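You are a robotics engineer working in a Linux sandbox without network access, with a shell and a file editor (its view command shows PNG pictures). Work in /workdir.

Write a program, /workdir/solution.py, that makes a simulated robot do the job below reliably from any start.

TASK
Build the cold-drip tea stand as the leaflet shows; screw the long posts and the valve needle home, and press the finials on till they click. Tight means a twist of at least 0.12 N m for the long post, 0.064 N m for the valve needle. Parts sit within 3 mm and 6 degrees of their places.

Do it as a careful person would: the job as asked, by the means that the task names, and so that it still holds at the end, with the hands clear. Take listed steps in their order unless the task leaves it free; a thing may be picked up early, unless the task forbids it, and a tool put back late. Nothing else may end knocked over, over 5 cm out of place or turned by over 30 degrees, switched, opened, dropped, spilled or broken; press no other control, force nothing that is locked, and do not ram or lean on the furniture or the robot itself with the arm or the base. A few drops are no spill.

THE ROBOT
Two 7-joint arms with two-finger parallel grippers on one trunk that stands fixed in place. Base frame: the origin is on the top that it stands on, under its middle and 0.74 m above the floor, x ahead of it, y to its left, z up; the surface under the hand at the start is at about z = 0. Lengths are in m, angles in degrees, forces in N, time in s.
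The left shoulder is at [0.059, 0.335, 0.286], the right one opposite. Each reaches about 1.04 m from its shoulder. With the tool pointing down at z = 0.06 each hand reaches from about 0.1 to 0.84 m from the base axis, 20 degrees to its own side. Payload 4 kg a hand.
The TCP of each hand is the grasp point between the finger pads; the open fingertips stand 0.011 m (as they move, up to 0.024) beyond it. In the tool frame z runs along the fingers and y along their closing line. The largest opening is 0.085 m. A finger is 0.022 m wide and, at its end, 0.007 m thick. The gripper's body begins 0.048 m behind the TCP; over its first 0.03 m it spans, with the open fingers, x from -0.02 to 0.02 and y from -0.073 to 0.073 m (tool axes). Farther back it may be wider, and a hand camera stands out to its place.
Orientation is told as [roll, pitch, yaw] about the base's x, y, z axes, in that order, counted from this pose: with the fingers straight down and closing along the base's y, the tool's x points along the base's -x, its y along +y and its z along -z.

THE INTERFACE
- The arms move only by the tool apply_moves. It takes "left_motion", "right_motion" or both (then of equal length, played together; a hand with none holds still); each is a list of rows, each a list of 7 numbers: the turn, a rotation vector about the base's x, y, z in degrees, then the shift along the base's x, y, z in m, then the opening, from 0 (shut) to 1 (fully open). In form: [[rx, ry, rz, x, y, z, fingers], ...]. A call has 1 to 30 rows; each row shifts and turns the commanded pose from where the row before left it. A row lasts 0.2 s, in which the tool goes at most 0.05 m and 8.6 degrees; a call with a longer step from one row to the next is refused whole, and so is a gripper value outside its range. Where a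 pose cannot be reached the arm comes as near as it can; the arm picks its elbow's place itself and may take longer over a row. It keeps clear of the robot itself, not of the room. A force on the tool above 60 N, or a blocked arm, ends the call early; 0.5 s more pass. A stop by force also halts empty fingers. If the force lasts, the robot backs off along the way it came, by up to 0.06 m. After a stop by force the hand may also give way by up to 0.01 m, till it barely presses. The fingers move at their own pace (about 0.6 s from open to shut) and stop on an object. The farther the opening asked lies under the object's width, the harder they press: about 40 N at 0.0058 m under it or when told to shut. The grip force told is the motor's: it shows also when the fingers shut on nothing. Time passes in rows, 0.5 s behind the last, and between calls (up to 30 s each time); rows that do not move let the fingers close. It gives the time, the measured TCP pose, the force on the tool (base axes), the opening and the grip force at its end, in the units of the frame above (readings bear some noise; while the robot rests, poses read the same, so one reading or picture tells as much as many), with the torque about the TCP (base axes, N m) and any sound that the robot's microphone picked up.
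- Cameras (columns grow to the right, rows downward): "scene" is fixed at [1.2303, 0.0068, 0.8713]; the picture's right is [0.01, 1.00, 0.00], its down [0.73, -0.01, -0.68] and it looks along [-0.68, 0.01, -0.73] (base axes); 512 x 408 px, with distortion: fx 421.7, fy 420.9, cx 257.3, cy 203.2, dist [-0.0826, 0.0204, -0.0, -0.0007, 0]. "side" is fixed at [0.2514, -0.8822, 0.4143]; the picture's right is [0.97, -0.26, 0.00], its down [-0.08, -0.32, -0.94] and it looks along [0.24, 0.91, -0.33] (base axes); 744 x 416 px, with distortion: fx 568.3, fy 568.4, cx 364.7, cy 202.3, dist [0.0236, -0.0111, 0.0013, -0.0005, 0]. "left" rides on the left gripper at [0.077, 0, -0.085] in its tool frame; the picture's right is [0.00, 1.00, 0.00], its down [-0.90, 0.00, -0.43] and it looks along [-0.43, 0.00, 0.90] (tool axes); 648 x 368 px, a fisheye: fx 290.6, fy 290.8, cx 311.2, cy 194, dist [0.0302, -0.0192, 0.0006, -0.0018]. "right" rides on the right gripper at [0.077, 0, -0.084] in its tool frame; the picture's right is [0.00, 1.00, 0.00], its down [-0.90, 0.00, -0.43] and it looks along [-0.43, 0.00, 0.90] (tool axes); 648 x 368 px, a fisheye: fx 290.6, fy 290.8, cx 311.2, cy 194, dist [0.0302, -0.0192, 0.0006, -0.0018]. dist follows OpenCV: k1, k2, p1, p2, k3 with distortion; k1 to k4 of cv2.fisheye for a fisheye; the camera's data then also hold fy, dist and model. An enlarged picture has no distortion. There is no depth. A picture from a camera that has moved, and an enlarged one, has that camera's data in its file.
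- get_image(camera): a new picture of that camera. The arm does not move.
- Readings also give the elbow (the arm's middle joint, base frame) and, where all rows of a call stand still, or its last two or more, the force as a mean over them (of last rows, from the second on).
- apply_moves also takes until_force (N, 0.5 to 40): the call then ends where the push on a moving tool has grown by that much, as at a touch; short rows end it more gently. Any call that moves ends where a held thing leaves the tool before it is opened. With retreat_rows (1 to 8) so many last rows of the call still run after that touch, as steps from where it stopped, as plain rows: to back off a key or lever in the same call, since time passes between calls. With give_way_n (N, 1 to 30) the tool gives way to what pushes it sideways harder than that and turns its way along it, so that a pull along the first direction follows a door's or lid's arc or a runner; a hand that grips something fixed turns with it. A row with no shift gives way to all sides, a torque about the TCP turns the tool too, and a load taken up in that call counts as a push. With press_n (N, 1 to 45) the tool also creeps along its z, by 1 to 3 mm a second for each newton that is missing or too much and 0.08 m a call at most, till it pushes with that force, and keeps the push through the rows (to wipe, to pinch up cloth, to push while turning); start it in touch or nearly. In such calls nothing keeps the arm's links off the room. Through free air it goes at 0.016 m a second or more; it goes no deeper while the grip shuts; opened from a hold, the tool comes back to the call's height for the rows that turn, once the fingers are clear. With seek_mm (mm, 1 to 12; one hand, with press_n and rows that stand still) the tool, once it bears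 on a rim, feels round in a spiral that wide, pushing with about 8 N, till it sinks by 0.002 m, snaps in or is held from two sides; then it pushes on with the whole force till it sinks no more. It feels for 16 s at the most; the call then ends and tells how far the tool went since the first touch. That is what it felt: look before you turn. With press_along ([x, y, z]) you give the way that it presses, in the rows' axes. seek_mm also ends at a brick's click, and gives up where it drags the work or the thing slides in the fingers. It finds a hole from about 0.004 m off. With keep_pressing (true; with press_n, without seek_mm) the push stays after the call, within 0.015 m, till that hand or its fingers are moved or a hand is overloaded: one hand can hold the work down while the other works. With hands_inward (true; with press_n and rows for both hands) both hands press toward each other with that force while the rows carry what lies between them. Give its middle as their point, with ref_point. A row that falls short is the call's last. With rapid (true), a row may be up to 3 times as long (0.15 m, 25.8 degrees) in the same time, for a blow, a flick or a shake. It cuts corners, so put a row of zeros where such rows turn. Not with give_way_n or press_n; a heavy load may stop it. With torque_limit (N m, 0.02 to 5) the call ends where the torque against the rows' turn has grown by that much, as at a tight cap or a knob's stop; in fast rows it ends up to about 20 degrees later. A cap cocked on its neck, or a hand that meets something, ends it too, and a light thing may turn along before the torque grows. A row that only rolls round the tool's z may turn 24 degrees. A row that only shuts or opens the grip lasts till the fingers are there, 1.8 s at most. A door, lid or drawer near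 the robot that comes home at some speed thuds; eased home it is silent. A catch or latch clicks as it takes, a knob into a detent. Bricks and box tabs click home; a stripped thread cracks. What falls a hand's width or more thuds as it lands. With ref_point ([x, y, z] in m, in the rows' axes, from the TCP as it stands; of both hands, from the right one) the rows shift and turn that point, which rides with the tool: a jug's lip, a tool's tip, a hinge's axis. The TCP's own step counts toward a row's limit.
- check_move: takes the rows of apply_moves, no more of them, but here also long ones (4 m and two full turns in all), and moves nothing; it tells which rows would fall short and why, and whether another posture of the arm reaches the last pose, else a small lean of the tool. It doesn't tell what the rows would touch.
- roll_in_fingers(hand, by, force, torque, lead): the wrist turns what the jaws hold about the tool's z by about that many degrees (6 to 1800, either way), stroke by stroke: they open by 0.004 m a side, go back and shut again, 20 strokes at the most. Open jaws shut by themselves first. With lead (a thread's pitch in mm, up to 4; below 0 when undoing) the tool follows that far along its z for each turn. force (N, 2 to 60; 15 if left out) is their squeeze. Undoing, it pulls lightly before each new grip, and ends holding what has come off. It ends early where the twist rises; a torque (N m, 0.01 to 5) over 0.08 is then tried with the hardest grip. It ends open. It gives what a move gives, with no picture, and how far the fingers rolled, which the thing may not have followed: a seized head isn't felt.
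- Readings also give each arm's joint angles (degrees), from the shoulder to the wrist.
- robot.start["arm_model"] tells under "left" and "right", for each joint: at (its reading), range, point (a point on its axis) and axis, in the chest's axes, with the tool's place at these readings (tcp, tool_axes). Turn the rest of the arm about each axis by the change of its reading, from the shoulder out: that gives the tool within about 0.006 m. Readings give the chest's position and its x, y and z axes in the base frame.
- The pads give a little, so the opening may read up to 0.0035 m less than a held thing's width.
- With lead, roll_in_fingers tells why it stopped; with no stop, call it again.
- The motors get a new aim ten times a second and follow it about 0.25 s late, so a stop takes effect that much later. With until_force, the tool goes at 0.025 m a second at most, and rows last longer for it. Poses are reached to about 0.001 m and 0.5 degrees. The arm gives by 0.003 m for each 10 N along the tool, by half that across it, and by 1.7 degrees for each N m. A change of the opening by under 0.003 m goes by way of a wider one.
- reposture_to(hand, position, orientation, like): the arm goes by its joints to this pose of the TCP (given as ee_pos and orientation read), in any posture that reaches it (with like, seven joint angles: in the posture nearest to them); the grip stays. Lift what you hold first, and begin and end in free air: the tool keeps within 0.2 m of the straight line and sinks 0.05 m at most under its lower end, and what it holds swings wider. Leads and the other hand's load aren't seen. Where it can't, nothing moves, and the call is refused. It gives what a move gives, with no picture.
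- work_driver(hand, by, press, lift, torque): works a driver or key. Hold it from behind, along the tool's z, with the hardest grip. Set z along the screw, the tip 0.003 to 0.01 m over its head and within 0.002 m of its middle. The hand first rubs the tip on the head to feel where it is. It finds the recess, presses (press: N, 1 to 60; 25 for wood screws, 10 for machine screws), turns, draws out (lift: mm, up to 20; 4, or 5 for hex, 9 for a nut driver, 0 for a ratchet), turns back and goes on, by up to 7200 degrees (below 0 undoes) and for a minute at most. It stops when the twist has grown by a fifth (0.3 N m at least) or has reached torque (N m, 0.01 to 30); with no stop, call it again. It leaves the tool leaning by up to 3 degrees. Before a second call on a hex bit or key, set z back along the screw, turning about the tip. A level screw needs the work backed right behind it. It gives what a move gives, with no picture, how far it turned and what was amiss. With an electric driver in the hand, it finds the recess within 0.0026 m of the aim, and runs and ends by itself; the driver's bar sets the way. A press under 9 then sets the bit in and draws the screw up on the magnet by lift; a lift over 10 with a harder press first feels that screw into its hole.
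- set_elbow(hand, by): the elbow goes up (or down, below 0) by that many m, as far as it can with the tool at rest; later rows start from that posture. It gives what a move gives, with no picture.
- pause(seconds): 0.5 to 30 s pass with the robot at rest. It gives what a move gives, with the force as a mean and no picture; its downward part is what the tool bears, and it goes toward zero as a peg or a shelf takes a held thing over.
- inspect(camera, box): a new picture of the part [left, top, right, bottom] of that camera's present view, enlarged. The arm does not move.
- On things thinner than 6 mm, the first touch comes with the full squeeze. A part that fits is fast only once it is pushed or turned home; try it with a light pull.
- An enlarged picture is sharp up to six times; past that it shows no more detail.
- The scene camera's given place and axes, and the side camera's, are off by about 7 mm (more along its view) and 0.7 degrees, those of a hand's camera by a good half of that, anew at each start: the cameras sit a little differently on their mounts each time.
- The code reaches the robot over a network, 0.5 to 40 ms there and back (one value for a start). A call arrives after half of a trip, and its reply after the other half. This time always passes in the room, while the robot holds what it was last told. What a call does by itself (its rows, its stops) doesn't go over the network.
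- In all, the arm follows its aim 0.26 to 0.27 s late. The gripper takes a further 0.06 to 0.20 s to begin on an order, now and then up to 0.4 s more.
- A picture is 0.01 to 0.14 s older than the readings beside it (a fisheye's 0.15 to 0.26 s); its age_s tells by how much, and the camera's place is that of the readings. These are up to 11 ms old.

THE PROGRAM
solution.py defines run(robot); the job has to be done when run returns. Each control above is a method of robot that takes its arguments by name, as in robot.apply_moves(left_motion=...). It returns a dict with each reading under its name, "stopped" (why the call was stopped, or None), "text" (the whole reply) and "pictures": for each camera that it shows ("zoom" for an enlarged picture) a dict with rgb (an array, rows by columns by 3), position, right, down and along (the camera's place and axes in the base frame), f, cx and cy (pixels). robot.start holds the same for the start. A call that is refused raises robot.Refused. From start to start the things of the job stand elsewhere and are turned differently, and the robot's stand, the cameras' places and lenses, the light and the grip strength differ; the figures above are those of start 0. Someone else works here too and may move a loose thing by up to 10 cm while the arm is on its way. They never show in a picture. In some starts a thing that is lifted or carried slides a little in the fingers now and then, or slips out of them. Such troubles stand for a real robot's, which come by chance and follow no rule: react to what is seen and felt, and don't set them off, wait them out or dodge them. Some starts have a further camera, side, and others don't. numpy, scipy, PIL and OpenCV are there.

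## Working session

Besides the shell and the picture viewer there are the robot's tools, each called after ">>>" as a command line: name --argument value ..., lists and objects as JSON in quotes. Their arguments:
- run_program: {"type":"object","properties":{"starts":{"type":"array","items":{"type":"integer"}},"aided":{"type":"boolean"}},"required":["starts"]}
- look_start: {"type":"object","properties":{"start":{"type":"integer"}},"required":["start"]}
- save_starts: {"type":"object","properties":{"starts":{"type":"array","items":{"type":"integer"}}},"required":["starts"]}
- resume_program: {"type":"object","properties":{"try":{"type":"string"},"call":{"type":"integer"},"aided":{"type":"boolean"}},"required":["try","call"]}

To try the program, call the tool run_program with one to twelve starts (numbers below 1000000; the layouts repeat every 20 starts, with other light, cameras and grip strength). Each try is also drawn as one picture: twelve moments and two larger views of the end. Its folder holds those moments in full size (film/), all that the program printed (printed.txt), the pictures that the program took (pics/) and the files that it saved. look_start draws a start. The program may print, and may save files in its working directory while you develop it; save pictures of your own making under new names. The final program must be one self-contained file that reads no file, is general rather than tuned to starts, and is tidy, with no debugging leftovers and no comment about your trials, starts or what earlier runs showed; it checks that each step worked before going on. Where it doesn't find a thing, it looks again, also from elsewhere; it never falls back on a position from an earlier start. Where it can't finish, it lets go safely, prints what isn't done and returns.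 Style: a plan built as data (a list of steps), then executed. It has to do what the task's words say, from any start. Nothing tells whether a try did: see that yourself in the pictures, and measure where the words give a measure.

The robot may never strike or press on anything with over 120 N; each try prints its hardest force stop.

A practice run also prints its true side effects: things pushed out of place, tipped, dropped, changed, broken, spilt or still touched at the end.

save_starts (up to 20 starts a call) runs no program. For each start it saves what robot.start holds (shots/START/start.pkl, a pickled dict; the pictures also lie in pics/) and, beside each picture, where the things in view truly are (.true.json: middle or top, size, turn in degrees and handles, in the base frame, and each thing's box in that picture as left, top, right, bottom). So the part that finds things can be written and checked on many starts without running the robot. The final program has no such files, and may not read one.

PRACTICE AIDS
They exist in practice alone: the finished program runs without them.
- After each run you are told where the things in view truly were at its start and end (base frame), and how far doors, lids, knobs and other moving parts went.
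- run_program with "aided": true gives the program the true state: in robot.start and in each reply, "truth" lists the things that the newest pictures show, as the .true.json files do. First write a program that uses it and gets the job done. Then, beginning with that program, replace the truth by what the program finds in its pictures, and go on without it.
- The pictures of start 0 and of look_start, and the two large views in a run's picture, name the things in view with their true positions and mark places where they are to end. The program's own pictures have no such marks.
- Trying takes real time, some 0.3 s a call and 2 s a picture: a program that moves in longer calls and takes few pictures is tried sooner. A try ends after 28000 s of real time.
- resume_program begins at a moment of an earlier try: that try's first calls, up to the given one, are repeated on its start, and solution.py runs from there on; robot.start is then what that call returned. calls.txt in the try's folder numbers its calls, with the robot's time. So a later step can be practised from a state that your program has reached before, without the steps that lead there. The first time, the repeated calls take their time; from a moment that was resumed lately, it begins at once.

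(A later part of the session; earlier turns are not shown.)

```bash
cd /workdir && cat src/m0_head.py src/m1_shapes.py src/m2_parts.py
```

```text
"""Builds the cold-drip tea stand with two arms, guided by the hand cameras and by touch."""
import heapq
import itertools
from collections import Counter
from dataclasses import dataclass, field, replace
from functools import cache, cached_property
from operator import itemgetter
from typing import NamedTuple

import cv2
import numpy as np
from scipy.optimize import minimize
from scipy.spatial import ConvexHull
from scipy.spatial.transform import Rotation

MM = 0.001
UP = np.array([0.0, 0.0, 1.0])
HANDS = ("left", "right")


class Trouble(Exception):
    """Something went wrong that another attempt may mend."""


# ---------------------------------------------------------------- poses

def pose(rotation=None, position=(0, 0, 0)):
    """A 4 x 4 pose."""
    out = np.eye(4)
    if rotation is not None:
        out[:3, :3] = rotation
    out[:3, 3] = position
    return out


def shift(x=0.0, y=0.0, z=0.0):
    return pose(None, (x, y, z))


def turn(axis, degrees):
    """A turn about an axis, given as 'x', 'y', 'z' or as a vector."""
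    axis = np.eye(3)["xyz".index(axis)] if isinstance(axis, str) else unit(axis)
    return pose(cv2.Rodrigues(axis * np.radians(degrees))[0])


def inverse(p):
    return pose(p[:3, :3].T, -p[:3, :3].T @ p[:3, 3])


def apply(p, points):
    return np.asarray(points) @ p[:3, :3].T + p[:3, 3]


def unit(v):
    v = np.asarray(v, float)
    return v / (np.linalg.norm(v, axis=-1, keepdims=True) + 1e-12)


def moved(p, offset):
    """The pose shifted along the base's axes."""
    return pose(p[:3, :3], p[:3, 3] + offset)


def nudged(p, step):
    """The pose shifted by step[:3] and turned in place by step[3:] (base axes, radians)."""
    return pose(cv2.Rodrigues(np.array(step[3:], float))[0] @ p[:3, :3], p[:3, 3] + step[:3])


def turn_between(a, b):
    """The rotation vector (base axes, degrees) that takes the axes of a to those of b."""
    return Rotation.from_matrix(b[:3, :3] @ a[:3, :3].T).as_rotvec(degrees=True)


def angle(a, b):
    return float(np.degrees(np.arccos(np.clip(unit(a) @ unit(b), -1, 1))))


def distance(a, b):
    return float(np.linalg.norm(a[:3, 3] - b[:3, 3]))


def heading(p):
    """Where the pose's x axis points, in degrees about the vertical."""
    return float(np.degrees(np.arctan2(p[1, 0], p[0, 0])))


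def standing(position, yaw=0.0):
    return moved(turn("z", yaw), position)


def glide(start, goal, step=0.04):
    """Poses along the straight way from start to goal, one for each row."""
    spin = turn_between(start, goal)
    count = int(max(distance(start, goal) / step, np.linalg.norm(spin) / 8)) + 1
    return [nudged(start, np.r_[goal[:3, 3] - start[:3, 3], np.radians(spin)] * (k + 1) / count) for k in range(count)]


def glide_through(poses, step):
    return [p for a, b in itertools.pairwise(poses) for p in glide(a, b, step)]


# ---------------------------------------------------------------- shapes

class Solid:
    """A profile of (radius, height) in mm, swept round an axis or, with core, round a rectangle.

    look names the colours that it shows; a solid with no look is a hole in the solids before it.
    """

    CELL = 0.25 * MM
    BORDER = 4 * MM

    def __init__(self, profile, look, at=(0, 0), core=(0, 0)):
        self.profile = np.array(profile, float) * MM
        self.at = np.array([*at, 0.0]) * MM
        self.core = np.array(core, float) * MM
        self.look, self.hole, self.glass = look, not look, "glass" in look
        self.origin = np.array([0.0, self.profile[:, 1].min() - self.BORDER])
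        extent = self.profile.max(0) + self.BORDER - self.origin
        mask = np.zeros(np.ceil(extent[::-1] / self.CELL).astype(int), np.uint8)
        cv2.fillPoly(mask, [np.round((self.profile - self.origin) / self.CELL).astype(np.int32)], 1)
        self.field = self.CELL * (cv2.distanceTransform(1 - mask, cv2.DIST_L2, 5)
                                  - cv2.distanceTransform(mask, cv2.DIST_L2, 5))

    def gap(self, points):
        """The signed distance of points from the surface."""
        p = points - self.at
        r = np.hypot(np.maximum(np.abs(p[..., 0]) - self.core[0], 0),
                     np.maximum(np.abs(p[..., 1]) - self.core[1], 0)) / self.CELL
        z = (p[..., 2] - self.origin[1]) / self.CELL
        col = np.minimum(r, self.field.shape[1] - 1)
        row = np.clip(z, 0, self.field.shape[0] - 1)
        near = self.field[(row + 0.5).astype(int), (col + 0.5).astype(int)]
        return near + self.CELL * np.hypot(r - col, z - row)

    def outline(self, radius):
        """Points on the swept-round line, their outward directions and their spacing."""
        if not self.core.any():
            count = int(np.clip(radius / MM * 3, 12, 64))
            a = np.arange(count) * 2 * np.pi / count
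            return np.zeros((count, 3)), np.stack([np.cos(a), np.sin(a), 0 * a], 1), radius * a[1]
        centres, outs = [], []
        for axis, side in itertools.product((0, 1), (-1, 1)):
            span = self.core[1 - axis] - 2 * MM
            for along in np.linspace(-span, span, int(span / MM / 2.5) + 2):
                centres.append(np.insert([along, 0.0], axis, side * self.core[axis]))
                outs.append(np.eye(3)[axis] * side)
        return np.array(centres), np.array(outs), 5 * MM

    def edges(self):
        """Rows of point, the stretch of edge that it stands for, and the normals of the faces that meet there."""
        ends = np.roll(self.profile, -1, 0)
        normals = unit(ends - self.profile)[:, ::-1] * [1, -1]
        rows = []

        def lift(out, v):
            return out * v[0] + UP * v[1]

        for k, (corner, end) in enumerate(zip(self.profile, ends)):
            before, after = normals[k - 1], normals[k]
            if self.hole:
                if not corner[0]:
                    continue
                before, after = (np.array([0, 1.0 if corner[1] > MM else -1.0]), np.array([-1.0, 0]))
            if corner[0] > 0:
                centre, out, spacing = self.outline(corner[0])
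                rows.append([centre + lift(out, corner), np.cross(UP, out) * spacing,
                             lift(out, before), lift(out, after)])
            if self.hole or self.core.any() or min(corner[0], end[0]) == 0 or after[0] < 0.2:
                continue
            a = np.arange(48) * np.pi / 24
            out, left, right = (np.stack([np.cos(a + d), np.sin(a + d), 0 * a], 1)
                                for d in (0, -np.pi / 48, np.pi / 48))
            count = int(np.ceil(np.linalg.norm(end - corner) / (2.5 * MM)))
            for s in (np.arange(count) + 0.5) / count:
                rows.append([lift(out, corner + s * (end - corner)), lift(out, (end - corner) / count),
                             lift(left, after), lift(right, after)])
        rows = np.concatenate([np.stack(row, 1) for row in rows])
        rows[:, 0] += self.at
        return rows


class Shape:
    """A part made of solids; its origin is the middle of its foot and its z points up."""

    def __init__(self, *solids):
        self.solids = solids
        self.take_edges([solid.edges() for solid in solids])

    def take_edges(self, rows):
        self.edges = np.concatenate(rows)
        self.point, self.tangent, self.normal_a, self.normal_b = self.edges.swapaxes(0, 1)
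        self.crease = np.sum(self.normal_a * self.normal_b, 1) < 0.5
        self.height = self.point[:, 2].max()
        self.radius = np.hypot(*self.point[:, :2].T).max()
        self.middle = UP * self.height / 2
        self.reach = np.linalg.norm(self.point - self.middle, axis=1).max()

    @cached_property
    def hull(self):
        """A few points over the part's outside."""
        return thinned(self.point, 6 * MM)

    @cached_property
    def swatches(self):
        """Points spread inside the part, by the look that they have."""
        draw = np.random.default_rng(0)
        found = {}
        for solid in self.solids:
            if not solid.hole:
                half = solid.core + solid.profile[:, 0].max()
                low, high = np.r_[-half, solid.profile[:, 1].min()], np.r_[half, solid.profile[:, 1].max()]
                points = solid.at + draw.uniform(low, high, (4000, 3))
                inside = points[np.maximum(solid.gap(points), self.gap(points)) < -1.2 * MM]
                count = 6 if found else 36
                found.setdefault(solid.look, []).extend(spread_out(inside, count))
        return {look: np.array(points) for look, points in found.items()}

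    def gap(self, points, opaque=False):
        """The signed distance of points (in the part's frame) from the part."""
        out = np.full(points.shape[:-1], np.inf)
        for solid in self.solids:
            if solid.hole:
                out = np.maximum(out, -solid.gap(points))
            elif not (opaque and solid.glass):
                out = np.minimum(out, solid.gap(points))
        return out

    def blocks(self, points, eye):
        """Which of the points (in the part's frame) the part hides from the eye."""
        ray = unit(eye - points)
        to_middle = self.middle - points
        along = np.sum(ray * to_middle, 1)
        half = np.sqrt(np.maximum(self.reach ** 2 - np.sum(to_middle ** 2, 1) + along ** 2, 0))
        depth = np.maximum(along - half, 0.8 * MM)
        hidden = np.zeros(len(points), bool)
        live = np.flatnonzero(depth < along + half)
        for _ in range(40):
            if not len(live):
                break
            gap = self.gap(points[live] + ray[live] * depth[live, None], opaque=True)
            hidden[live] = gap < -0.6 * MM
            depth[live] += np.maximum(gap, MM)
            live = live[~hidden[live] & (depth[live] < (along + half)[live])]
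        return hidden

    def visible_edges(self, eye):
        """The indices of the edge points that show from the eye (in the part's frame)."""
        ray = eye - self.point
        front_a = np.sum(ray * self.normal_a, 1) > 0
        front_b = np.sum(ray * self.normal_b, 1) > 0
        index = np.flatnonzero((front_a != front_b) | (front_a & self.crease))
        return index[~self.blocks(self.point[index], eye)]


class Assembly(Shape):
    """Shapes that are joined at fixed poses."""

    def __init__(self, members):
        self.members = [(shape, inverse(place)) for shape, place in members]
        self.take_edges([shape.edges @ place[:3, :3].T + np.outer([1, 0, 0, 0], place[:3, 3])
                         for shape, place in members])

    def gap(self, points, opaque=False):
        return np.min([shape.gap(apply(back, points), opaque) for shape, back in self.members], 0)


def thinned(points, spacing):
    """One of the points for each cube of that size."""
    return points[np.unique(np.round(points / spacing), axis=0, return_index=True)[1]]


def spread_out(points, count):
    """So many of the points, chosen far from one another."""
    chosen, gaps = [], np.linalg.norm(points - points[0], axis=1)
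    for _ in range(count):
        chosen.append(points[gaps.argmax()])
        gaps = np.minimum(gaps, np.linalg.norm(points - chosen[-1], axis=1))
    return np.array(chosen)


def rod(radius, low, high, bevel=0.0):
    """The profile of a cylinder whose upper rim may be bevelled."""
    rim = [(radius, high - bevel), (radius - bevel, high)] if bevel else [(radius, high)]
    return [(0, low), (radius, low), *rim, (0, high)]


def tube(inner, outer, low, high):
    return [(inner, low), (outer, low), (outer, high), (inner, high)]


WOOD, BRASS, HOLE = ("wood", "glossy wood"), ("brass",), ()
POST_X = 75
OBLONG = ("plinth", "shelf")

SHAPES = {
    "plinth": Shape(Solid([(0, 0), (0.5, 0), (2, 1.5), (2, 14.8), (0.8, 16), (0, 16)], WOOD, core=(98, 53)),
                    Solid(tube(31, 34, 16, 19), BRASS),
                    *(Solid(rod(3, 16, 27, 0.8), BRASS, at=(x, 0)) for x in (POST_X, -POST_X))),
    "shelf": Shape(Solid(rod(1, 0, 10), WOOD, core=(94, 28)), Solid(rod(23, 0, 10), HOLE),
                   *(Solid(rod(4.6, 0, 10), HOLE, at=(x, 0)) for x in (POST_X, -POST_X))),
    "long post": Shape(Solid(rod(11, 0, 100), (*WOOD, "shaded wood", "dark wood")),
                       Solid(rod(4, 100, 120, 1), BRASS)),
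    "short post": Shape(Solid(rod(11, 0, 70), ("dark wood", "shaded wood")), Solid(rod(4, 70, 87, 1), BRASS)),
    "coaster": Shape(Solid(rod(29, 0, 12), ("wood",))),
    "beaker": Shape(Solid([(0, 0), (27, 0), (27, 64), (24, 64), (24, 5), (0, 5)], ("white",))),
    "dripper": Shape(Solid([(0, 0), (21.7, 0), (21.7, 24), (27, 24), (27, 50), (23, 50), (18, 4), (0, 4)],
                           ("green",))),
    "strainer": Shape(Solid([(0, 0), (15.5, 0), (17.5, 2), (17.5, 36.5), (26, 36.5), (26, 44.7), (15.5, 44.7),
                             (15.5, 35.5), (0, 35.5)], ("white", "steel", "black", "leaves")),
                      Solid(rod(15.5, 31, 35.5), ("leaves",))),
    "spreader": Shape(Solid([(0, 0), (13.7, 0), (13.7, 6), (22, 6), (22, 9), (7, 9), (7, 23), (0, 23)], ("red",))),
    "finial": Shape(Solid([(0, 9), (4.3, 9), (4.3, 1), (5.4, 1), (5.4, 0), (10.3, 0), (10.8, 1), (10.8, 8.3),
                           (10.4, 8.6), (10.8, 8.9), (10.8, 12.6), (8.1, 17.6), (3.5, 19.7), (0, 20)], BRASS)),
    "tank": Shape(Solid([(0, 0), (21, 0), (21, 9), (28, 9), (28, 75), (25, 75), (25, 12), (0, 12)], ("glass", "steel")),
                  Solid(rod(11.7, 12, 26), BRASS)),
    "lid": Shape(Solid([(11, 0), (24, 0), (24, 6), (28, 6), (28, 15.5), (27, 16.5), (11, 16.5)],
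                       ("black", "steel"))),
    "needle": Shape(Solid([(0, 70), (9, 70), (9, 86.5), (7.2, 90), (0, 90)], ("orange",)),
                    Solid(rod(3, 0, 70), BRASS)),
    "leaflet": Shape(Solid(rod(1, -8, 1), ("paper",), core=(212, 153))),
    "table": Shape(Solid(rod(2, -200, 0), ("table",), core=(1200, 1200))),
    "pillar": Shape(Solid(rod(60, 0, 340), ("white",))),
    "mast": Shape(Solid(rod(60, 0, 700), ("steel",))),
    "joint": Shape(Solid([(0, -50), (35, -35), (50, 0), (35, 35), (0, 50)], ("white",))),
    "peg": Shape(Solid(rod(4, 0, 12), ("steel",))),
    "holder": Shape(Solid(rod(10, 0, 42), WOOD)),
}

# For each part, in mm: its width where it is gripped, the heights between which it has that width,
# and the height that the fingers must stay above as it is seated.
GRIPS = {
    "plinth": (68, 16, 19, 16.3),
    "shelf": (58, 0, 10, -3),
    "long post": (22, 0, 100, 30),
    "short post": (22, 0, 70, 20),
    "coaster": (58, 0, 12, 5.5),
    "beaker": (54, 0, 64, 10),
    "dripper": (54, 24, 50, 29),
    "strainer": (52, 36.5, 44.7, 38),
    "spreader": (14, 9, 23, 11.5),
    "finial": (22, 0, 13, 2.5),
    "tank": (56, 9, 75, 20),
    "lid": (56, 6, 16, 8.5),
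    "needle": (18, 70, 88, 69),
}


@dataclass(eq=False)
class Thing:
    """A shape at a pose, from which the hand keeps a margin away."""
    name: str
    pose: np.ndarray = None
    shape: Shape = None
    margin: float = 2.5 * MM
    score: float = 1.0  # how surely it was seen there; 0 when it is lost
    known: bool = False  # whether it is clear how it lies
    hemmed_in: bool = False  # whether no grasp was found for it when last tried

    def __post_init__(self):
        self.shape = self.shape or SHAPES[self.name]

    @property
    def middle(self):
        return apply(self.pose, self.shape.middle)

    @property
    def tilt(self):
        return angle(self.pose[:3, 2], UP)

    @property
    def stands_plainly(self):
        """Whether it is upright, and of a shape that shows this from afar."""
        return self.tilt < 6 and self.name != "finial"

    @property
    def width(self):
        return GRIPS[self.name][0] * MM

    @property
    def waist(self):
        """The middle of the stretch where it is gripped, in its own frame."""
        return UP * np.mean(GRIPS[self.name][1:3]) * MM

    def lose(self):
        self.score, self.known = 0.0, False
```

```bash
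cd /workdir && cat src/m8_handle.py
```

```text
# ---------------------------------------------------------------- handling parts

UPRIGHT_TILTS = (0, 10, -10, 20, -20, 30, -30)
STEEP_TILTS = (40, -40, 50, -50, 60, -60, 70, -70)
LYING_TILTS = (50, -50, 70, -70, 90, -90, 110, -110, 135, -135)
SET_DOWN_RISE = 0.04
SLIDE_MARGIN = 0.022
GRASP_SLACK = 2 * MM  # how far a real grasp may differ from the planned one


def ways_to_lie(part):
    """The axes with which the part may be set down, each with the hand's leans from the part's axis."""
    lying = [(turn("y", tilt), LYING_TILTS) for tilt in (90, -90) if part.tilt > 45]
    return [(np.eye(4), UPRIGHT_TILTS + STEEP_TILTS), *lying]


def hovers(tool, rise):
    """Poses above a seat, (cost, pose); those aside from it let the camera see past the held part."""
    back = -unit(tool[:3, 0] * [1, 1, 0])
    return [(cost, moved(tool, UP * rise + back * aside)) for cost, aside in ((0, 0.04), (0.5, 0.02), (1.2, 0))]


def upright(place, position):
    """The pose at that position, turned the least so that its z is vertical."""
    lean = unit(np.cross(place[:3, 2], UP)) * np.radians(angle(place[:3, 2], UP))
    return nudged(place, np.r_[position - place[:3, 3], lean])


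def spun(targets, name):
    """The targets, (cost, pose), in all turns about the vertical that make no difference to the part."""
    return [(cost, place @ turn("z", spin)) for cost, place in targets
            for spin in range(0, 360, 360 if place[2, 2] < 0.9 else 180 if name in OBLONG else 15)]


class Handler(Bench):
    """Picks parts up, carries them and sets them down."""

    def placings(self, arm, room, part, held, targets, rise):
        """Yields (cost, (tool pose, hover pose)) with which the arm could put the part on one of the targets."""
        hands = np.concatenate([tool_cloud(part.width), tool_cloud(part.width + 0.012)])
        loaded = tool_cloud(part.width, part.shape, held) + [0, 0, 0, 3 * MM]
        tools = [(cost, place @ inverse(held)) for cost, place in targets]
        tools = [(cost + arm.model.strain(tool) + min(arm.model.strain(moved(tool, UP * STANDOFF)), 4) / 2, tool)
                 for cost, tool in tools]
        options = [(cost + extra + arm.model.strain(hover), (tool, hover))
                   for cost, tool in tools if cost < np.inf for extra, hover in hovers(tool, rise)]
        return cheapest(options, lambda o: room.crowding([o[0], moved(o[0], UP * rise / 2)], hands),
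                        lambda o: room.crowding([moved(o[0], UP * rise), o[1]], loaded))

    def way_to_place(self, arm, room, joints, start, part, held, targets, rise, accept=None):
        """The way on which the arm can carry the part from start to above a target, and the tool's pose there."""
        cloud = tool_cloud(part.width, part.shape, held)
        best = itertools.islice(self.placings(arm, room, part, held, targets, rise), 24)
        best = sorted(best, key=lambda b: b[0] + np.linalg.norm(turn_between(start, b[1][0])) / 300)
        for _, (tool, hover) in best[:10]:
            route = room.route(arm.model, joints, start, hover, cloud, column(tool, rise), accept)
            if route:
                return route[0], tool
        return None

    def way_for_load(self, arm, targets, rise):
        """The same for what the arm holds now."""
        return self.way_to_place(arm, self.room(arm, slack=GRASP_SLACK), arm.joints, arm.aim, arm.load, arm.held,
                                 targets, rise, arm.can_follow)

    def choose_grasp(self, parts, tilts, targets, rise):
        """The best (arm, part, grasp) for taking one of the parts to one of the targets, or None."""
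        rooms = {(arm, part): self.room(arm, without=part) for arm in self.arms for part in parts}
        options, placing_costs, dead_ends = [], {}, Counter()
        for part in parts if targets else ():
            for cost, grasp in grasps(part, tilts, targets[0][1][2, :3], self.table):
                options += [(cost + arm.model.strain(grasp.tool) + arm.model.strain(moved(grasp.tool, UP * STANDOFF))
                             + np.linalg.norm(turn_between(arm.aim, grasp.tool)) / 300 + 0.3 * arm.is_home(),
                             (arm, part, grasp))
                            for arm in self.arms]

        def picking(option):
            arm, part, grasp = option
            cloud, poses = tool_cloud(grasp.opening), column(grasp.tool, STANDOFF)
            if dead_ends[arm, grasp.tilt] > 3:
                return np.inf
            if min(part.shape.gap(apply(inverse(part.pose) @ p, cloud[:, :3])).min() for p in poses) < 0:
                return np.inf
            return rooms[arm, part].crowding(poses, cloud)

        def placing(option):
            arm, part, grasp = option
            key = (arm, grasp.tilt, *np.round(grasp.held[:3, 3] / 0.002))
            if key not in placing_costs:
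                best = self.placings(arm, rooms[arm, part], part, grasp.held, targets, rise)
                placing_costs[key] = next(best, (np.inf,))[0]
            return placing_costs[key]

        def leads_there(arm, part, grasp, joints, start):
            above, down = moved(grasp.tool, UP * STANDOFF), column(grasp.tool, STANDOFF)
            route = self.room(arm).route(arm.model, joints, start, above, tool_cloud(grasp.opening), down + down[::-1])
            return route and self.way_to_place(arm, rooms[arm, part], route[1], above, part, grasp.held, targets, rise)

        for _, (arm, part, grasp) in itertools.islice(cheapest(options, placing, picking), 24):
            if leads_there(arm, part, grasp, arm.joints, arm.aim):
                return arm, part, grasp
            if not arm.is_home() and leads_there(arm, part, grasp, arm.HOME_JOINTS, arm.home):
                return arm, part, replace(grasp, from_home=True)
            dead_ends[arm, grasp.tilt] += 1
        return None

    def take_hold(self, arm, part, grasp):
        """Closes the fingers on the part; returns False where a closer look calls for another grasp."""
        self.make_way_for(arm)
        if grasp.from_home:
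            self.park(arm)
        arm.opening, spin = grasp.opening, inverse(part.pose) @ grasp.place
        if not self.move(arm, moved(grasp.tool, UP * STANDOFF), column(grasp.tool, STANDOFF)):
            self.park(arm)
            raise Trouble("there is no way to it")
        if not self.confirm(arm, part):
            return False
        tool = part.pose @ spin @ inverse(grasp.held)
        if self.room(arm, without=part).crowding(column(tool, STANDOFF), tool_cloud(grasp.opening)) == np.inf:
            return False
        arm.clicked = False
        if arm.home_in(moved(tool, UP * 0.04), tool) and arm.tool[2, 3] > tool[2, 3] + 2.5 * MM:
            self.back_off(arm, part)
            raise Trouble("the fingers met something")
        if not arm.grip(part):
            arm.rise_to(tool[2, 3] + STANDOFF)
            part.known = False
            raise Trouble("the fingers did not close on it")
        arm.held = inverse(arm.tool) @ part.pose @ spin
        arm.held[1, 3] -= apply(arm.held, part.waist)[1]
        return True

    def back_off(self, arm, part):
        """After the fingers met something on their way to the part: notes a low peg, and finds all near it anew."""
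        for side in (-1, 1):
            tip = apply(arm.tool, [0, side * (arm.width / 2 + 4 * MM), fingertip(arm.width)])
            if tip[2] < MAT_TOP + 0.016:
                self.fixtures.append(Thing("peg", shift(*tip) @ shift(z=-0.012), margin=0.0))
        arm.rise_to(arm.aim[2, 3] + STANDOFF)
        self.park(arm)
        for thing in self.near(part, 0.2):
            thing.lose()
        self.take_stock()

    def pick(self, arm, part, grasp):
        """Takes the part and lifts it; returns False where a closer look calls for another grasp."""
        if not self.take_hold(arm, part, grasp):
            return False
        if part.name == "shelf" and 1.5 * MAT_TOP < part.pose[2, 3] < 3 * MAT_TOP:
            self.fixtures.append(Thing("rails", moved(part.pose, -UP * 0.01), part.shape, margin=0.0))
        elif part.name == "long post" and part.tilt < 10 and part.pose[2, 3] < 2 * MAT_TOP:
            self.fixtures.append(Thing("peg", part.pose))
        clear = moved(arm.aim, UP * (0.012 + max(MAT_TOP - apply(part.pose, part.shape.hull)[:, 2].min(), 0)))
        inward = self.room_inward(arm, clear)
        arm.travel(glide(arm.aim, clear, 0.004)
                   + glide_through([clear, moved(clear, inward), moved(arm.aim, inward + UP * STANDOFF)], 0.02))
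        return True

    def room_inward(self, arm, start):
        """A shift that takes the load in from the table's edge, as far as it is free to rise from there."""
        room, cloud = self.room(arm), arm.cloud()
        way, length = self.table.off_the_brink(arm.load.middle[:2])

        def is_free(offset):
            poses = column(moved(start, offset), STANDOFF)[::-1]
            return (room.crowding(poses, cloud + [0, 0, 0, 4 * MM]) < np.inf and arm.model.trace(arm.joints, poses)
                    and room.crowding(column(poses[-1], 0.2), cloud + [0, 0, 0, 0.018]) < np.inf)

        return [np.zeros(3), *itertools.takewhile(is_free, np.outer(np.arange(0.01, length, 0.01), way))][-1]

    def hover(self, arm, targets, rise):
        """Carries the load near one of the targets and measures it there; returns that target and the picture."""
        shape = arm.load.shape
        for _ in range(2):
            held, way = arm.held, self.way_for_load(arm, targets, rise)
            if not way:
                self.park(arm)
                way = self.way_for_load(arm, targets, rise)
            if not way:
                raise Trouble("there is no way to its place")
            arm.travel(way[0])
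            target = way[1] @ held
            view = arm.look(apply(target, shape.middle) + UP * rise / 2, max(0.11, shape.reach + 0.02))
            self.measure_load(arm, view)
            if distance(held, arm.held) < 0.005 and angle(held[:3, 2], arm.held[:3, 2]) < 5:
                break
        return target, view

    def measure_load(self, arm, view):
        """Measures how the load sits in the fingers, where it may have slid down or swung."""
        shape, believed, across = arm.load.shape, arm.tool @ arm.held, arm.tool[:3, 1]
        pads = arm.tool @ shift(z=fingertip(arm.width) - 0.012)
        whole = edges_in_view(view, shape, believed).distinct_length().sum() + 0.04

        def trial(swing, slide, doubt):
            """The best fit after that swing and up to that slide, and how much speaks for it."""
            start = moved(pads @ turn("y", swing) @ inverse(pads) @ believed, -UP * slide / 2)
            start = best_shift(shape, [view], start, (UP * slide / 0.036, across / 8), 0.018)
            fit = fit_pose(shape, [view], start, [1, 1, 2 if slide else 1, 0.7, 3 if swing else 1, 0.5],
                           pads, spreads=(2, 1.5, 1, 0.6, 0.4))
            aside = apply(fit.place - start, arm.load.waist)[:2]
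            return fit.evidence / whole - doubt - np.sum((aside / 0.006) ** 2), fit

        trials = [trial(0, 0, 0)]
        if trials[0][0] < 0.35:
            trials += [trial(0, 0.012, 0.08), trial(0, 0.036, 0.1)]
        if max(merit for merit, _ in trials) < 0.22 and shape.reach > 0.02:
            trials += [trial(swing * way, 0.036, 0.2) for swing in (6, 12, 19, 27, 36, 46, 58) for way in (1, -1)]
        _, fit = max(trials, key=lambda trial: trial[0])
        if fit.quality > 0.45:
            arm.held = inverse(arm.tool) @ fit.place

    def set_down(self, arm, targets):
        """Sets the load down on one of the targets on the mat."""
        part = arm.load
        target, _ = self.hover(arm, targets, SET_DOWN_RISE)
        tool = target @ inverse(arm.held)
        arm.creep(moved(tool, UP * SET_DOWN_RISE))
        part.pose = settled(part.shape, moved(target, self.lower(arm, tool) - tool[:3, 3]), MAT_TOP)
        part.known = part.stands_plainly

    def lower(self, arm, tool):
        """Lowers the load till it rests, about where the hand is at that pose; returns where the hand let go."""
        weight = max(-arm.force[2], 0)
        if not arm.creep(moved(tool, UP * 0.008)):
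            arm.creep(moved(tool, -UP * 0.012), force=weight + 3, step=0.002)
        position = arm.tool[:3, 3]
        arm.let_go()
        arm.rise_to(position[2] + STANDOFF)
        return position

    def put_back(self, arm):
        """Sets the load down on the mat in whatever way its grasp allows, or else where it was taken from."""
        part, above = arm.load, moved(arm.gripped_at, UP * STANDOFF)
        for lie, _ in ways_to_lie(part):
            spots = spun(self.free_spots(part, lie), part.name)
            if self.way_for_load(arm, spots, SET_DOWN_RISE):
                return self.set_down(arm, spots)
        if distance(arm.aim, arm.gripped_at) > STANDOFF and not self.move(arm, above):
            raise Trouble("there is no place to set it down")
        part.pose, part.known = arm.gripped_at @ arm.held, False
        self.lower(arm, arm.gripped_at)

    def reposition(self, part):
        """Moves the part to where it is easier to take; if it has proved to be hemmed in, a neighbour instead."""
        neighbours = self.near(part, 0.09)[1:] if part.hemmed_in else []
        part.hemmed_in = not any(self.move_part(each) for each in (part, *neighbours))
        if part.hemmed_in:
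            for arm in self.arms:
                self.park(arm)
            part.known = False
            raise Trouble("no hand can take it")

    def move_part(self, part):
        """Sets the part down in the middle of the mat: upright, or else on its side, ready to be stood up.

        Returns whether there is a grasp for that.
        """
        room = self.room(self.arms[0], without=part)

        def can_be_raised(place):
            if distance(place, part.pose) < 0.04 and angle(place[:3, 2], part.pose[:3, 2]) < 25:
                return False
            return any(min(arm.model.strain(grasp.tool) + arm.model.strain(moved(grasp.tool, UP * STANDOFF))
                           for arm in self.arms) < 3
                       and room.crowding(column(grasp.tool, STANDOFF), tool_cloud(grasp.opening) + [0, 0, 0, MM]) < 9
                       for _, grasp in grasps(Thing(part.name, place), (50, -50, 60), UP, self.table))

        for lie, tilts in ways_to_lie(part):
            spots = spun(self.free_spots(part, lie, None if lie[2, 2] > 0.9 else can_be_raised), part.name)
            choice = self.choose_grasp([part], tilts, spots, SET_DOWN_RISE)
            if choice:
                if self.pick(*choice):
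                    self.set_down(choice[0], spots)
                return True
        return False


    def slide_way(self, part, effort):
        """The best place to slide the part to, by the effort of working there, and the parts that lie in its way."""
        hull, others = part.shape.hull, [thing for thing in self.things() if thing is not part]
        cloud = np.c_[hull, np.full(len(hull), SLIDE_MARGIN)]
        under = at_height(cells(hull.min(0)[:2], hull.max(0)[:2], 0.004), 0.0)

        def in_the_way(goal):
            return [t for t in others if Room([t]).crowding(glide(part.pose, goal, 0.015), cloud) == np.inf]

        def blocked(goal):
            swept = np.array([apply(p, under)[..., :2] for p in glide(part.pose, goal, 0.03)])
            return 0 if np.all(self.table.is_bare(swept) | (self.table.inset(swept) < 0.01)) else np.inf

        def clearing(goal):
            return sum(0.3 if thing in self.loose else np.inf for thing in in_the_way(goal))

        goals = [moved(part.pose, [*offset, 0]) for offset in cells((-0.3, -0.3), (0.3, 0.3), 0.015).reshape(-1, 2)]
        goals = [goal for goal in goals if self.table.inset(apply(goal, hull)[:, :2]).min() > 0]
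        options = [(effort(goal) + 2 * distance(goal, part.pose), goal) for goal in goals]
        for _, goal in cheapest(options, blocked, clearing):
            return goal, in_the_way(goal)
        raise Trouble("there is no room to slide it")

    def slide(self, part, effort):
        """Slides the plinth over the mat, by its ring, to where the effort is low; or first clears its way."""
        goal, blockers = self.slide_way(part, effort)
        if blockers:
            self.kept_free = [Thing(part.name, p, margin=SLIDE_MARGIN) for p in glide(part.pose, goal)]
            if blockers[0].known:
                return self.reposition(blockers[0])
            return self.study(blockers[0])
        choices = (self.choose_grasp([part], (tilt, -tilt), [(0.0, goal)], SET_DOWN_RISE) for tilt in (0, 5, 10))
        choice = next(filter(None, choices), None)
        if not choice:
            raise Trouble("no hand can take it")
        if self.take_hold(*choice):
            arm, offset = choice[0], (goal - part.pose)[:3, 3]
            arm.creep(moved(arm.aim, UP * 2 * MM), moved(arm.aim, offset + UP * 2 * MM), force=15)
            offset = (arm.tool - arm.gripped_at)[:3, 3] * [1, 1, 0]
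            part.pose = moved(part.pose, offset)
            self.lower(arm, moved(arm.gripped_at, offset))
```

```bash
cd /workdir && cat src/m9_build.py
```

```text
# ---------------------------------------------------------------- building

@dataclass(frozen=True)
class Step:
    """One part and how it is fitted; lengths are in mm, from the middle of the plinth's foot."""
    part: str
    on: str = None  # the part that gives it its place
    x: float = 0  # where its foot ends: along the plinth
    z: float = 0  # and above it
    rise: float = 20  # how far above that it is clear of the stand
    depth: float = 0  # how far it slides on or in
    thread: float = 0  # how far it is then screwed in, at 1 mm a turn
    twist: float = 0  # the twist (N m) that it is screwed to
    click: bool = False
    play: bool = False  # whether it can be nudged sideways in its seat

    @property
    def seat(self):
        return shift(self.x * MM, 0, self.z * MM)


SIDES = (POST_X, -POST_X)
PLAN = [
    Step("plinth"),
    *(Step("long post", "plinth", x, 16, rise=25, depth=7, thread=4, twist=0.17) for x in SIDES),
    Step("coaster", "plinth", 0, 16, rise=20, depth=3, play=True),
    Step("beaker", "coaster", 0, 28, rise=18, play=True),
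    Step("shelf", "long post", 0, 116, rise=34, depth=20),
    Step("dripper", "shelf", 0, 102, rise=46, depth=24, play=True),
    Step("strainer", "dripper", 0, 116, rise=50, depth=36, play=True),
    Step("spreader", "strainer", 0, 155, rise=22, depth=6, play=True),
    *(Step("short post", "long post", x, 126, rise=25, depth=10) for x in SIDES),
    Step("shelf", "short post", 0, 196, rise=32, depth=17),
    *(Step("finial", "short post", x, 206, rise=22, depth=7, click=True) for x in SIDES),
    Step("tank", "shelf", 0, 197, rise=42, depth=9, play=True),
    Step("needle", "tank", 0, 210, rise=77, depth=10, thread=3, twist=0.09),
    Step("lid", "tank", 0, 266, rise=46, depth=6, play=True),
]
FRAME = ("plinth", "long post", "shelf", "short post")
ATTEMPTS = 7
STROKE, WRIST_RANGE = 208, 140
LOOSE, OVER_SEAT, SEATED, THREADED, FAST = range(5)


@dataclass
class Job:
    """How far a step has come."""
    step: Step
    stage: int = LOOSE
    arm: Arm = None
    part: Thing = None
    misses: int = 0  # insertions that failed with the present grasp
    turned: float = 0
    stand_checked: bool = False

    @property
    def in_hand(self):
        return bool(self.arm and self.arm.load)


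class Builder(Handler):
    """Carries out the steps of the plan."""

    def __init__(self, robot):
        super().__init__(robot)
        self.done, self.job = [], None

    def carry_out(self, step):
        """Does one step, trying again where something goes wrong; returns whether it is done."""
        self.job = Job(step)
        for _ in range(ATTEMPTS):
            try:
                if not self.loose:
                    self.get_bearings([each.part for each in PLAN])
                self.free_hands(self.job)
                part = self.fit(self.job) if step.on else self.lay_plinth()
            except Trouble as trouble:
                print(f"{step.part}: {trouble}")
            else:
                self.loose.remove(part)
                self.built.append(Thing(step.part, part.pose, margin=0.0))
                self.done.append(step)
                return True
        return False

    def free_hands(self, job):
        """Sets down a part that is held in a way that is of no use."""
        for arm in self.arms:
            if arm.load and (arm is not job.arm or job.misses > 1 and job.step.part != "needle"):
                job.stage, job.arm = LOOSE, None
                self.put_back(arm)

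    def finish(self):
        """Lets go of what is still held and takes both hands clear."""
        for arm in sorted(self.arms, key=lambda arm: not arm.load):
            try:
                if arm.load and self.job.stage >= SEATED:
                    arm.let_go()
                    arm.rise_to(arm.aim[2, 3] + STANDOFF)
                elif arm.load:
                    self.put_back(arm)
                self.park(arm)
            except Trouble as trouble:
                print(f"{arm.hand} hand: {trouble}")

    def lay_plinth(self):
        """Sees to it that the plinth lies where the stand can be built on it."""
        def effort(place):
            """How hard it is to reach the screws of a stand at that place."""
            tools = [place @ s.seat @ shift(z=SHAPES[s.part].height + 0.015) @ DOWN for s in PLAN if s.thread]
            return max(min(arm.model.strain(tool) for arm in self.arms) for tool in tools)

        for _ in range(8):
            plinth, = self.candidates("plinth")
            if effort(plinth.pose) > 1.1:
                self.slide(plinth, effort)
                continue
            self.kept_free = []
            plinth.known = any([self.calibrate_on(arm, plinth, NEAR_STATIONS)
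                                for arm in sorted(self.arms, key=Arm.is_home)])
            if plinth.known:
                return plinth
        raise Trouble("it does not lie within reach")

    def fit(self, job):
        """Takes a step on from where it stands; returns the fitted part."""
        step = job.step
        if job.stage == LOOSE and job.part and not job.part.score:
            self.look_for_lost(job)
        if job.stage == LOOSE and not job.in_hand:
            self.fetch(job)
        if job.stage < SEATED and job.in_hand:
            self.insert(job)
        if job.stage < FAST and (step.thread or step.click):
            if not job.in_hand or step.thread and angle(job.arm.tool[:3, 2], -UP) > 4:
                self.check_fit(job)
                self.grip_from_above(job)
            if step.thread:
                self.screw_home(job)
            else:
                self.click_home(job)
        self.check_fit(job)
        return job.part

    def look_for_lost(self, job):
        """Looks over the table for the part; if it is not there, it may have fallen onto its seat."""
        self.take_stock()
        for part in self.loose:
            if part.name == job.step.part and not part.score:
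                job.arm, job.part, job.stage = min(self.arms, key=Arm.is_home), part, OVER_SEAT

    def seats(self, step):
        """The poses in which the step's part may be put on the stand."""
        return spun([(0.0, moved(self.built[0].pose @ step.seat, UP * step.thread * MM))], step.part)

    def fetch(self, job):
        """Takes the step's part in a hand that can fit it, setting it down another way first where need be."""
        step, job.misses, job.turned = job.step, 0, 0
        seats, rise = self.seats(step), (step.rise + step.thread) * MM
        tilts = UPRIGHT_TILTS + STEEP_TILTS * (step.part == "needle")
        for _ in range(8):
            parts = self.candidates(step.part)
            parts = [job.part] if job.part in parts else parts
            choice = ((step.thread and self.choose_grasp(parts, (0,), seats, rise))
                      or self.choose_grasp(parts, tilts, seats, rise))
            if not choice:
                job.arm = None
                self.reposition(parts[0])
                continue
            job.arm, job.part, _ = choice
            if self.pick(*choice):
                return
        raise Trouble("no grasp suits it")

    def grip_from_above(self, job):
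        """Takes hold of the part where it sits, with the hand upright."""
        choice = self.choose_grasp([job.part], (0,), self.seats(job.step), job.step.rise * MM)
        if not choice or not self.take_hold(*choice):
            raise Trouble("no hand gets hold of it from above")
        job.arm, job.stage = choice[0], max(job.stage, SEATED)

    def fit_built(self, things, views, screens, sigma, reach=0.0, yaw=0.0):
        """Lays some of the built parts on the pictures; the fit's place tells how they have to be moved."""
        frame = self.built[0].pose
        shape = Assembly([(t.shape, inverse(frame) @ t.pose) for t in things])
        screens = screens + [(t.shape, t.pose) for t in self.built if t not in things and reach < 0.05]
        place = frame @ turn("z", yaw)
        if reach:
            place = best_shift(shape, views, place, np.eye(3), reach, screens, steps=max(8, int(reach / 0.005)))
        fit = fit_pose(shape, views, place, sigma, screens=screens,
                       spreads=[s for s in (3, 2, 1.5, 1, 0.6, 0.4) if s < 1.6 * sigma[0]])
        return fit._replace(place=standing([*fit.place[:2, 3], MAT_TOP], heading(fit.place)) @ inverse(frame))

    def search_built(self, things, views, screens, reach, yaw):
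        """The same where they may have been shifted by up to reach and turned by up to yaw."""
        fits = (self.fit_built(things, views, screens, [3, 3, 0.3, 0, 0, 3], reach, degrees)
                for degrees in range(-yaw, yaw + 1, 5))
        return max(fits, key=lambda fit: fit.evidence)

    def move_stand(self, motion):
        for thing in self.built:
            thing.pose = motion @ thing.pose

    def measure_stand(self, job, view, screens):
        """Brings the place of all that is built up to date, and looks for it anew if it is not seen there."""
        frame = [t for t in self.built if t.name in FRAME]
        fit = self.fit_built(frame, [view], screens, [1.5, 1.5, 0.3, 0, 0, 0.4])
        if fit.quality < 0.7:
            wider = self.search_built(frame, [view], screens, 0.02, 10)
            fit = wider if wider.quality > max(fit.quality + 0.15, 0.55) else fit
        if fit.quality > 0.4:
            self.move_stand(fit.place)
        elif not job.stand_checked:
            job.stand_checked = True
            views = self.views(job.arm, self.built[0].middle, 0.25, [(0.5, 0), (0.5, 80)], job.arm.azimuth)
            if views:
                fit = self.search_built(self.built, views, [], 0.12, 30)
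                if fit.quality > 0.5:
                    self.move_stand(fit.place)
            raise Trouble("the stand was not seen in its place")

    def measure_seat(self, job, view, place):
        """Where the job's part, now at place, has to go; measured on the parts that it goes on."""
        step, screens = job.step, [(job.part.shape, place)]
        self.measure_stand(job, view, screens)
        plinth, offsets = self.built[0].pose, []
        hosts = [(thing, done) for thing, done in zip(self.built[1:], self.done[1:])
                 if thing.name == step.on and (done.x == step.x or step.part == "shelf")]
        for thing, done in hosts[-2 if step.part == "shelf" else -1:]:
            motion, quality, _ = self.fit_built([thing], [view], screens, [0.7, 0.7, 0.2, 0, 0, 0.2])
            offsets.append(((motion if quality > 0.35 else np.eye(4)) @ thing.pose - plinth @ done.seat)[:3, 3])
        offset = np.mean(offsets, 0) * [1, 1, 0] if offsets else 0
        return moved(plinth @ step.seat, offset + UP * step.thread * MM * (job.stage < FAST))

    def insert(self, job):
        """Puts the load on its seat, or on the start of its thread, and keeps hold of it."""
        arm, step, rise = job.arm, job.step, job.step.rise * MM
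        job.misses += 1
        _, view = self.hover(arm, self.seats(step), rise)
        place = arm.tool @ arm.held
        seat = self.measure_seat(job, view, place)
        if step.part == "shelf":
            target = seat @ turn("z", 180 * (seat[:3, 0] @ place[:3, 0] < 0))
        else:
            target = upright(place, seat[:3, 3])
        tool = target @ inverse(arm.held)
        arm.creep(moved(tool, UP * rise))
        job.stage, job.part.pose, arm.aim = OVER_SEAT, target, arm.tool
        if not arm.home_in(moved(tool, UP * (step.depth + 5) * MM), moved(tool, -UP * 0.004), step=0.002):
            arm.creep(moved(tool, -UP * 0.008), step=0.002)

        def within(millimetres):
            return (step.click and arm.clicked) or arm.tool[2, 3] - tool[2, 3] < millimetres * MM

        allowed = np.clip(0.3 * step.depth, 2, 3) if step.depth else 6
        if not within(allowed):
            arm.press(8)
        if not within(allowed) and arm.press(10, seek_mm=4):
            allowed = max(allowed, min(step.depth - 2, 5))
        if not within(allowed):
            arm.rise_to(tool[2, 3] + rise)
            raise Trouble("it does not go in")
        if step.play:
            arm.centre_load((seat + self.built[0].pose)[:3, 3] / 2)
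        job.stage, job.misses = SEATED, 0

    def room_to_turn(self, arm, part, centred):
        """The least and the most degrees by which the hand can turn from the pose centred."""
        room, cloud = self.room(arm, without=part), tool_cloud(part.width + 0.012)

        def free(degrees):
            return room.crowding([centred @ turn("z", degrees)], cloud) < np.inf

        return [max(itertools.takewhile(free, range(0, 300 * way, 8 * way)), key=abs, default=0) for way in (-1, 1)]

    def screw_home(self, job):
        """Turns the part stroke by stroke, pressing it down, till it stops twice in a row at the step's twist."""
        arm, step = job.arm, job.step
        foot = (arm.tool @ arm.held)[:3, 3]
        centred = upright(arm.tool @ DOWN, [*foot[:2], arm.tool[2, 3]]) @ DOWN
        least, most = self.room_to_turn(arm, job.part, centred)
        job.stage, at, stopped, limit = THREADED, 0, False, job.turned + (step.thread + 2) * 360
        while job.turned < limit:
            middle = at - arm.roll
            low, high = max(least, middle - WRIST_RANGE), min(most, middle + WRIST_RANGE)
            span = min(high - low, STROKE)
            if span < 40:
                raise Trouble("there is no room to turn it")
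            first = np.clip(middle - span / 2, low, high - span)
            arm.let_go()
            turns = np.linspace(at, first, int(abs(at - first) / 22) + 2)[1:]
            arm.travel([centred @ turn("z", degrees) for degrees in turns], rapid=True)
            if not arm.grip(job.part):
                raise Trouble("the fingers did not close on it")
            force = np.clip(10 + 8 * (job.turned / 360 - step.thread - 0.5), 10, 24)
            degrees, tight = arm.twist(span, 3 if stopped else 8, force, step.twist)
            at, job.turned = first + degrees, job.turned + degrees
            if tight and stopped and degrees < 30:
                if job.turned < 360:
                    raise Trouble("it jams")
                job.stage = FAST
                return
            stopped = tight
        raise Trouble("it does not get tight")

    def click_home(self, job):
        """Presses the part harder and harder till it has clicked; if none is heard, tries it with a light pull."""
        arm = job.arm
        for force in (12, 25, 40):
            if not arm.clicked:
                arm.press(force)
        if not arm.clicked:
            arm.press(1)
            if not arm.creep(moved(arm.aim, UP * job.step.rise * MM), force=6, step=0.002):
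                job.stage, job.misses = OVER_SEAT, 2
                raise Trouble("it does not click")
        job.stage = FAST

    def check_fit(self, job):
        """Takes the hand away and looks whether the part sits in its place; where in doubt, from more sides."""
        arm, step, part, shape = job.arm, job.step, job.part, job.part.shape
        if arm.load:
            arm.let_go()
        part.pose, part.score = self.seats(step)[0][1], 1.0
        top = apply(part.pose, UP * shape.height)
        arm.rise_to(top[2] + 0.07)
        views = self.views(arm, top, 0.11, [(0.16, 0)], arm.azimuth) or [arm.look(top, 0.11)]
        seat, screens = self.measure_seat(job, views[0], part.pose), [(t.shape, t.pose) for t in self.built]

        def sits(place):
            screwed_in = np.clip(seat[2, 3] - place[2, 3], 0, step.thread * MM * (job.stage == THREADED))
            return distance(moved(place, UP * screwed_in), seat) < 3 * MM and angle(place[:3, 2], UP) < 6

        fit = fit_pose(shape, views, seat, [2, 2, 1, 3, 3, 1], screens=screens)
        if job.stage < SEATED or certainty(shape, views, fit) < SURE or not sits(fit.place):
            views += self.views(arm, top, 0.11, [(0.2, 70), (0.2, -70)], arm.azimuth)
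            raised = moved(seat, UP * max(step.depth, 3) * MM / 2)
            starts = [seat, moved(seat, UP * step.depth * MM),
                      *(tipped(shape, raised, axis, lean) for axis in "xy" for lean in (12, -12))]
            fit = max((fit_pose(shape, views, start, [3, 3, 3, 6, 6, 2], screens=screens) for start in starts),
                      key=lambda fit: fit.quality + 0.15 * sits(fit.place))
        sure = certainty(shape, views, fit)
        fitted = sure > SURE and sits(fit.place)
        felt = {SEATED: 0.25 < sure <= SURE, THREADED: sure > 0.25, FAST: True}.get(job.stage)
        if fitted or felt:
            part.pose = moved(seat, (fit.place - seat)[:3, 3] * [1, 1, 0] * fitted)
            return
        job.stage, part.pose, part.known = LOOSE, fit.place, True
        if sure <= SURE:
            part.lose()
        raise Trouble("it does not sit right" if part.known else "it is not in its place")


def run(robot):
    builder = Builder(robot)
    for number, step in enumerate(PLAN):
        if not builder.carry_out(step):
            print("Not done:", ", ".join(each.part for each in PLAN[number:]))
            break
    else:
        print("The stand is built.")
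    builder.finish()
```

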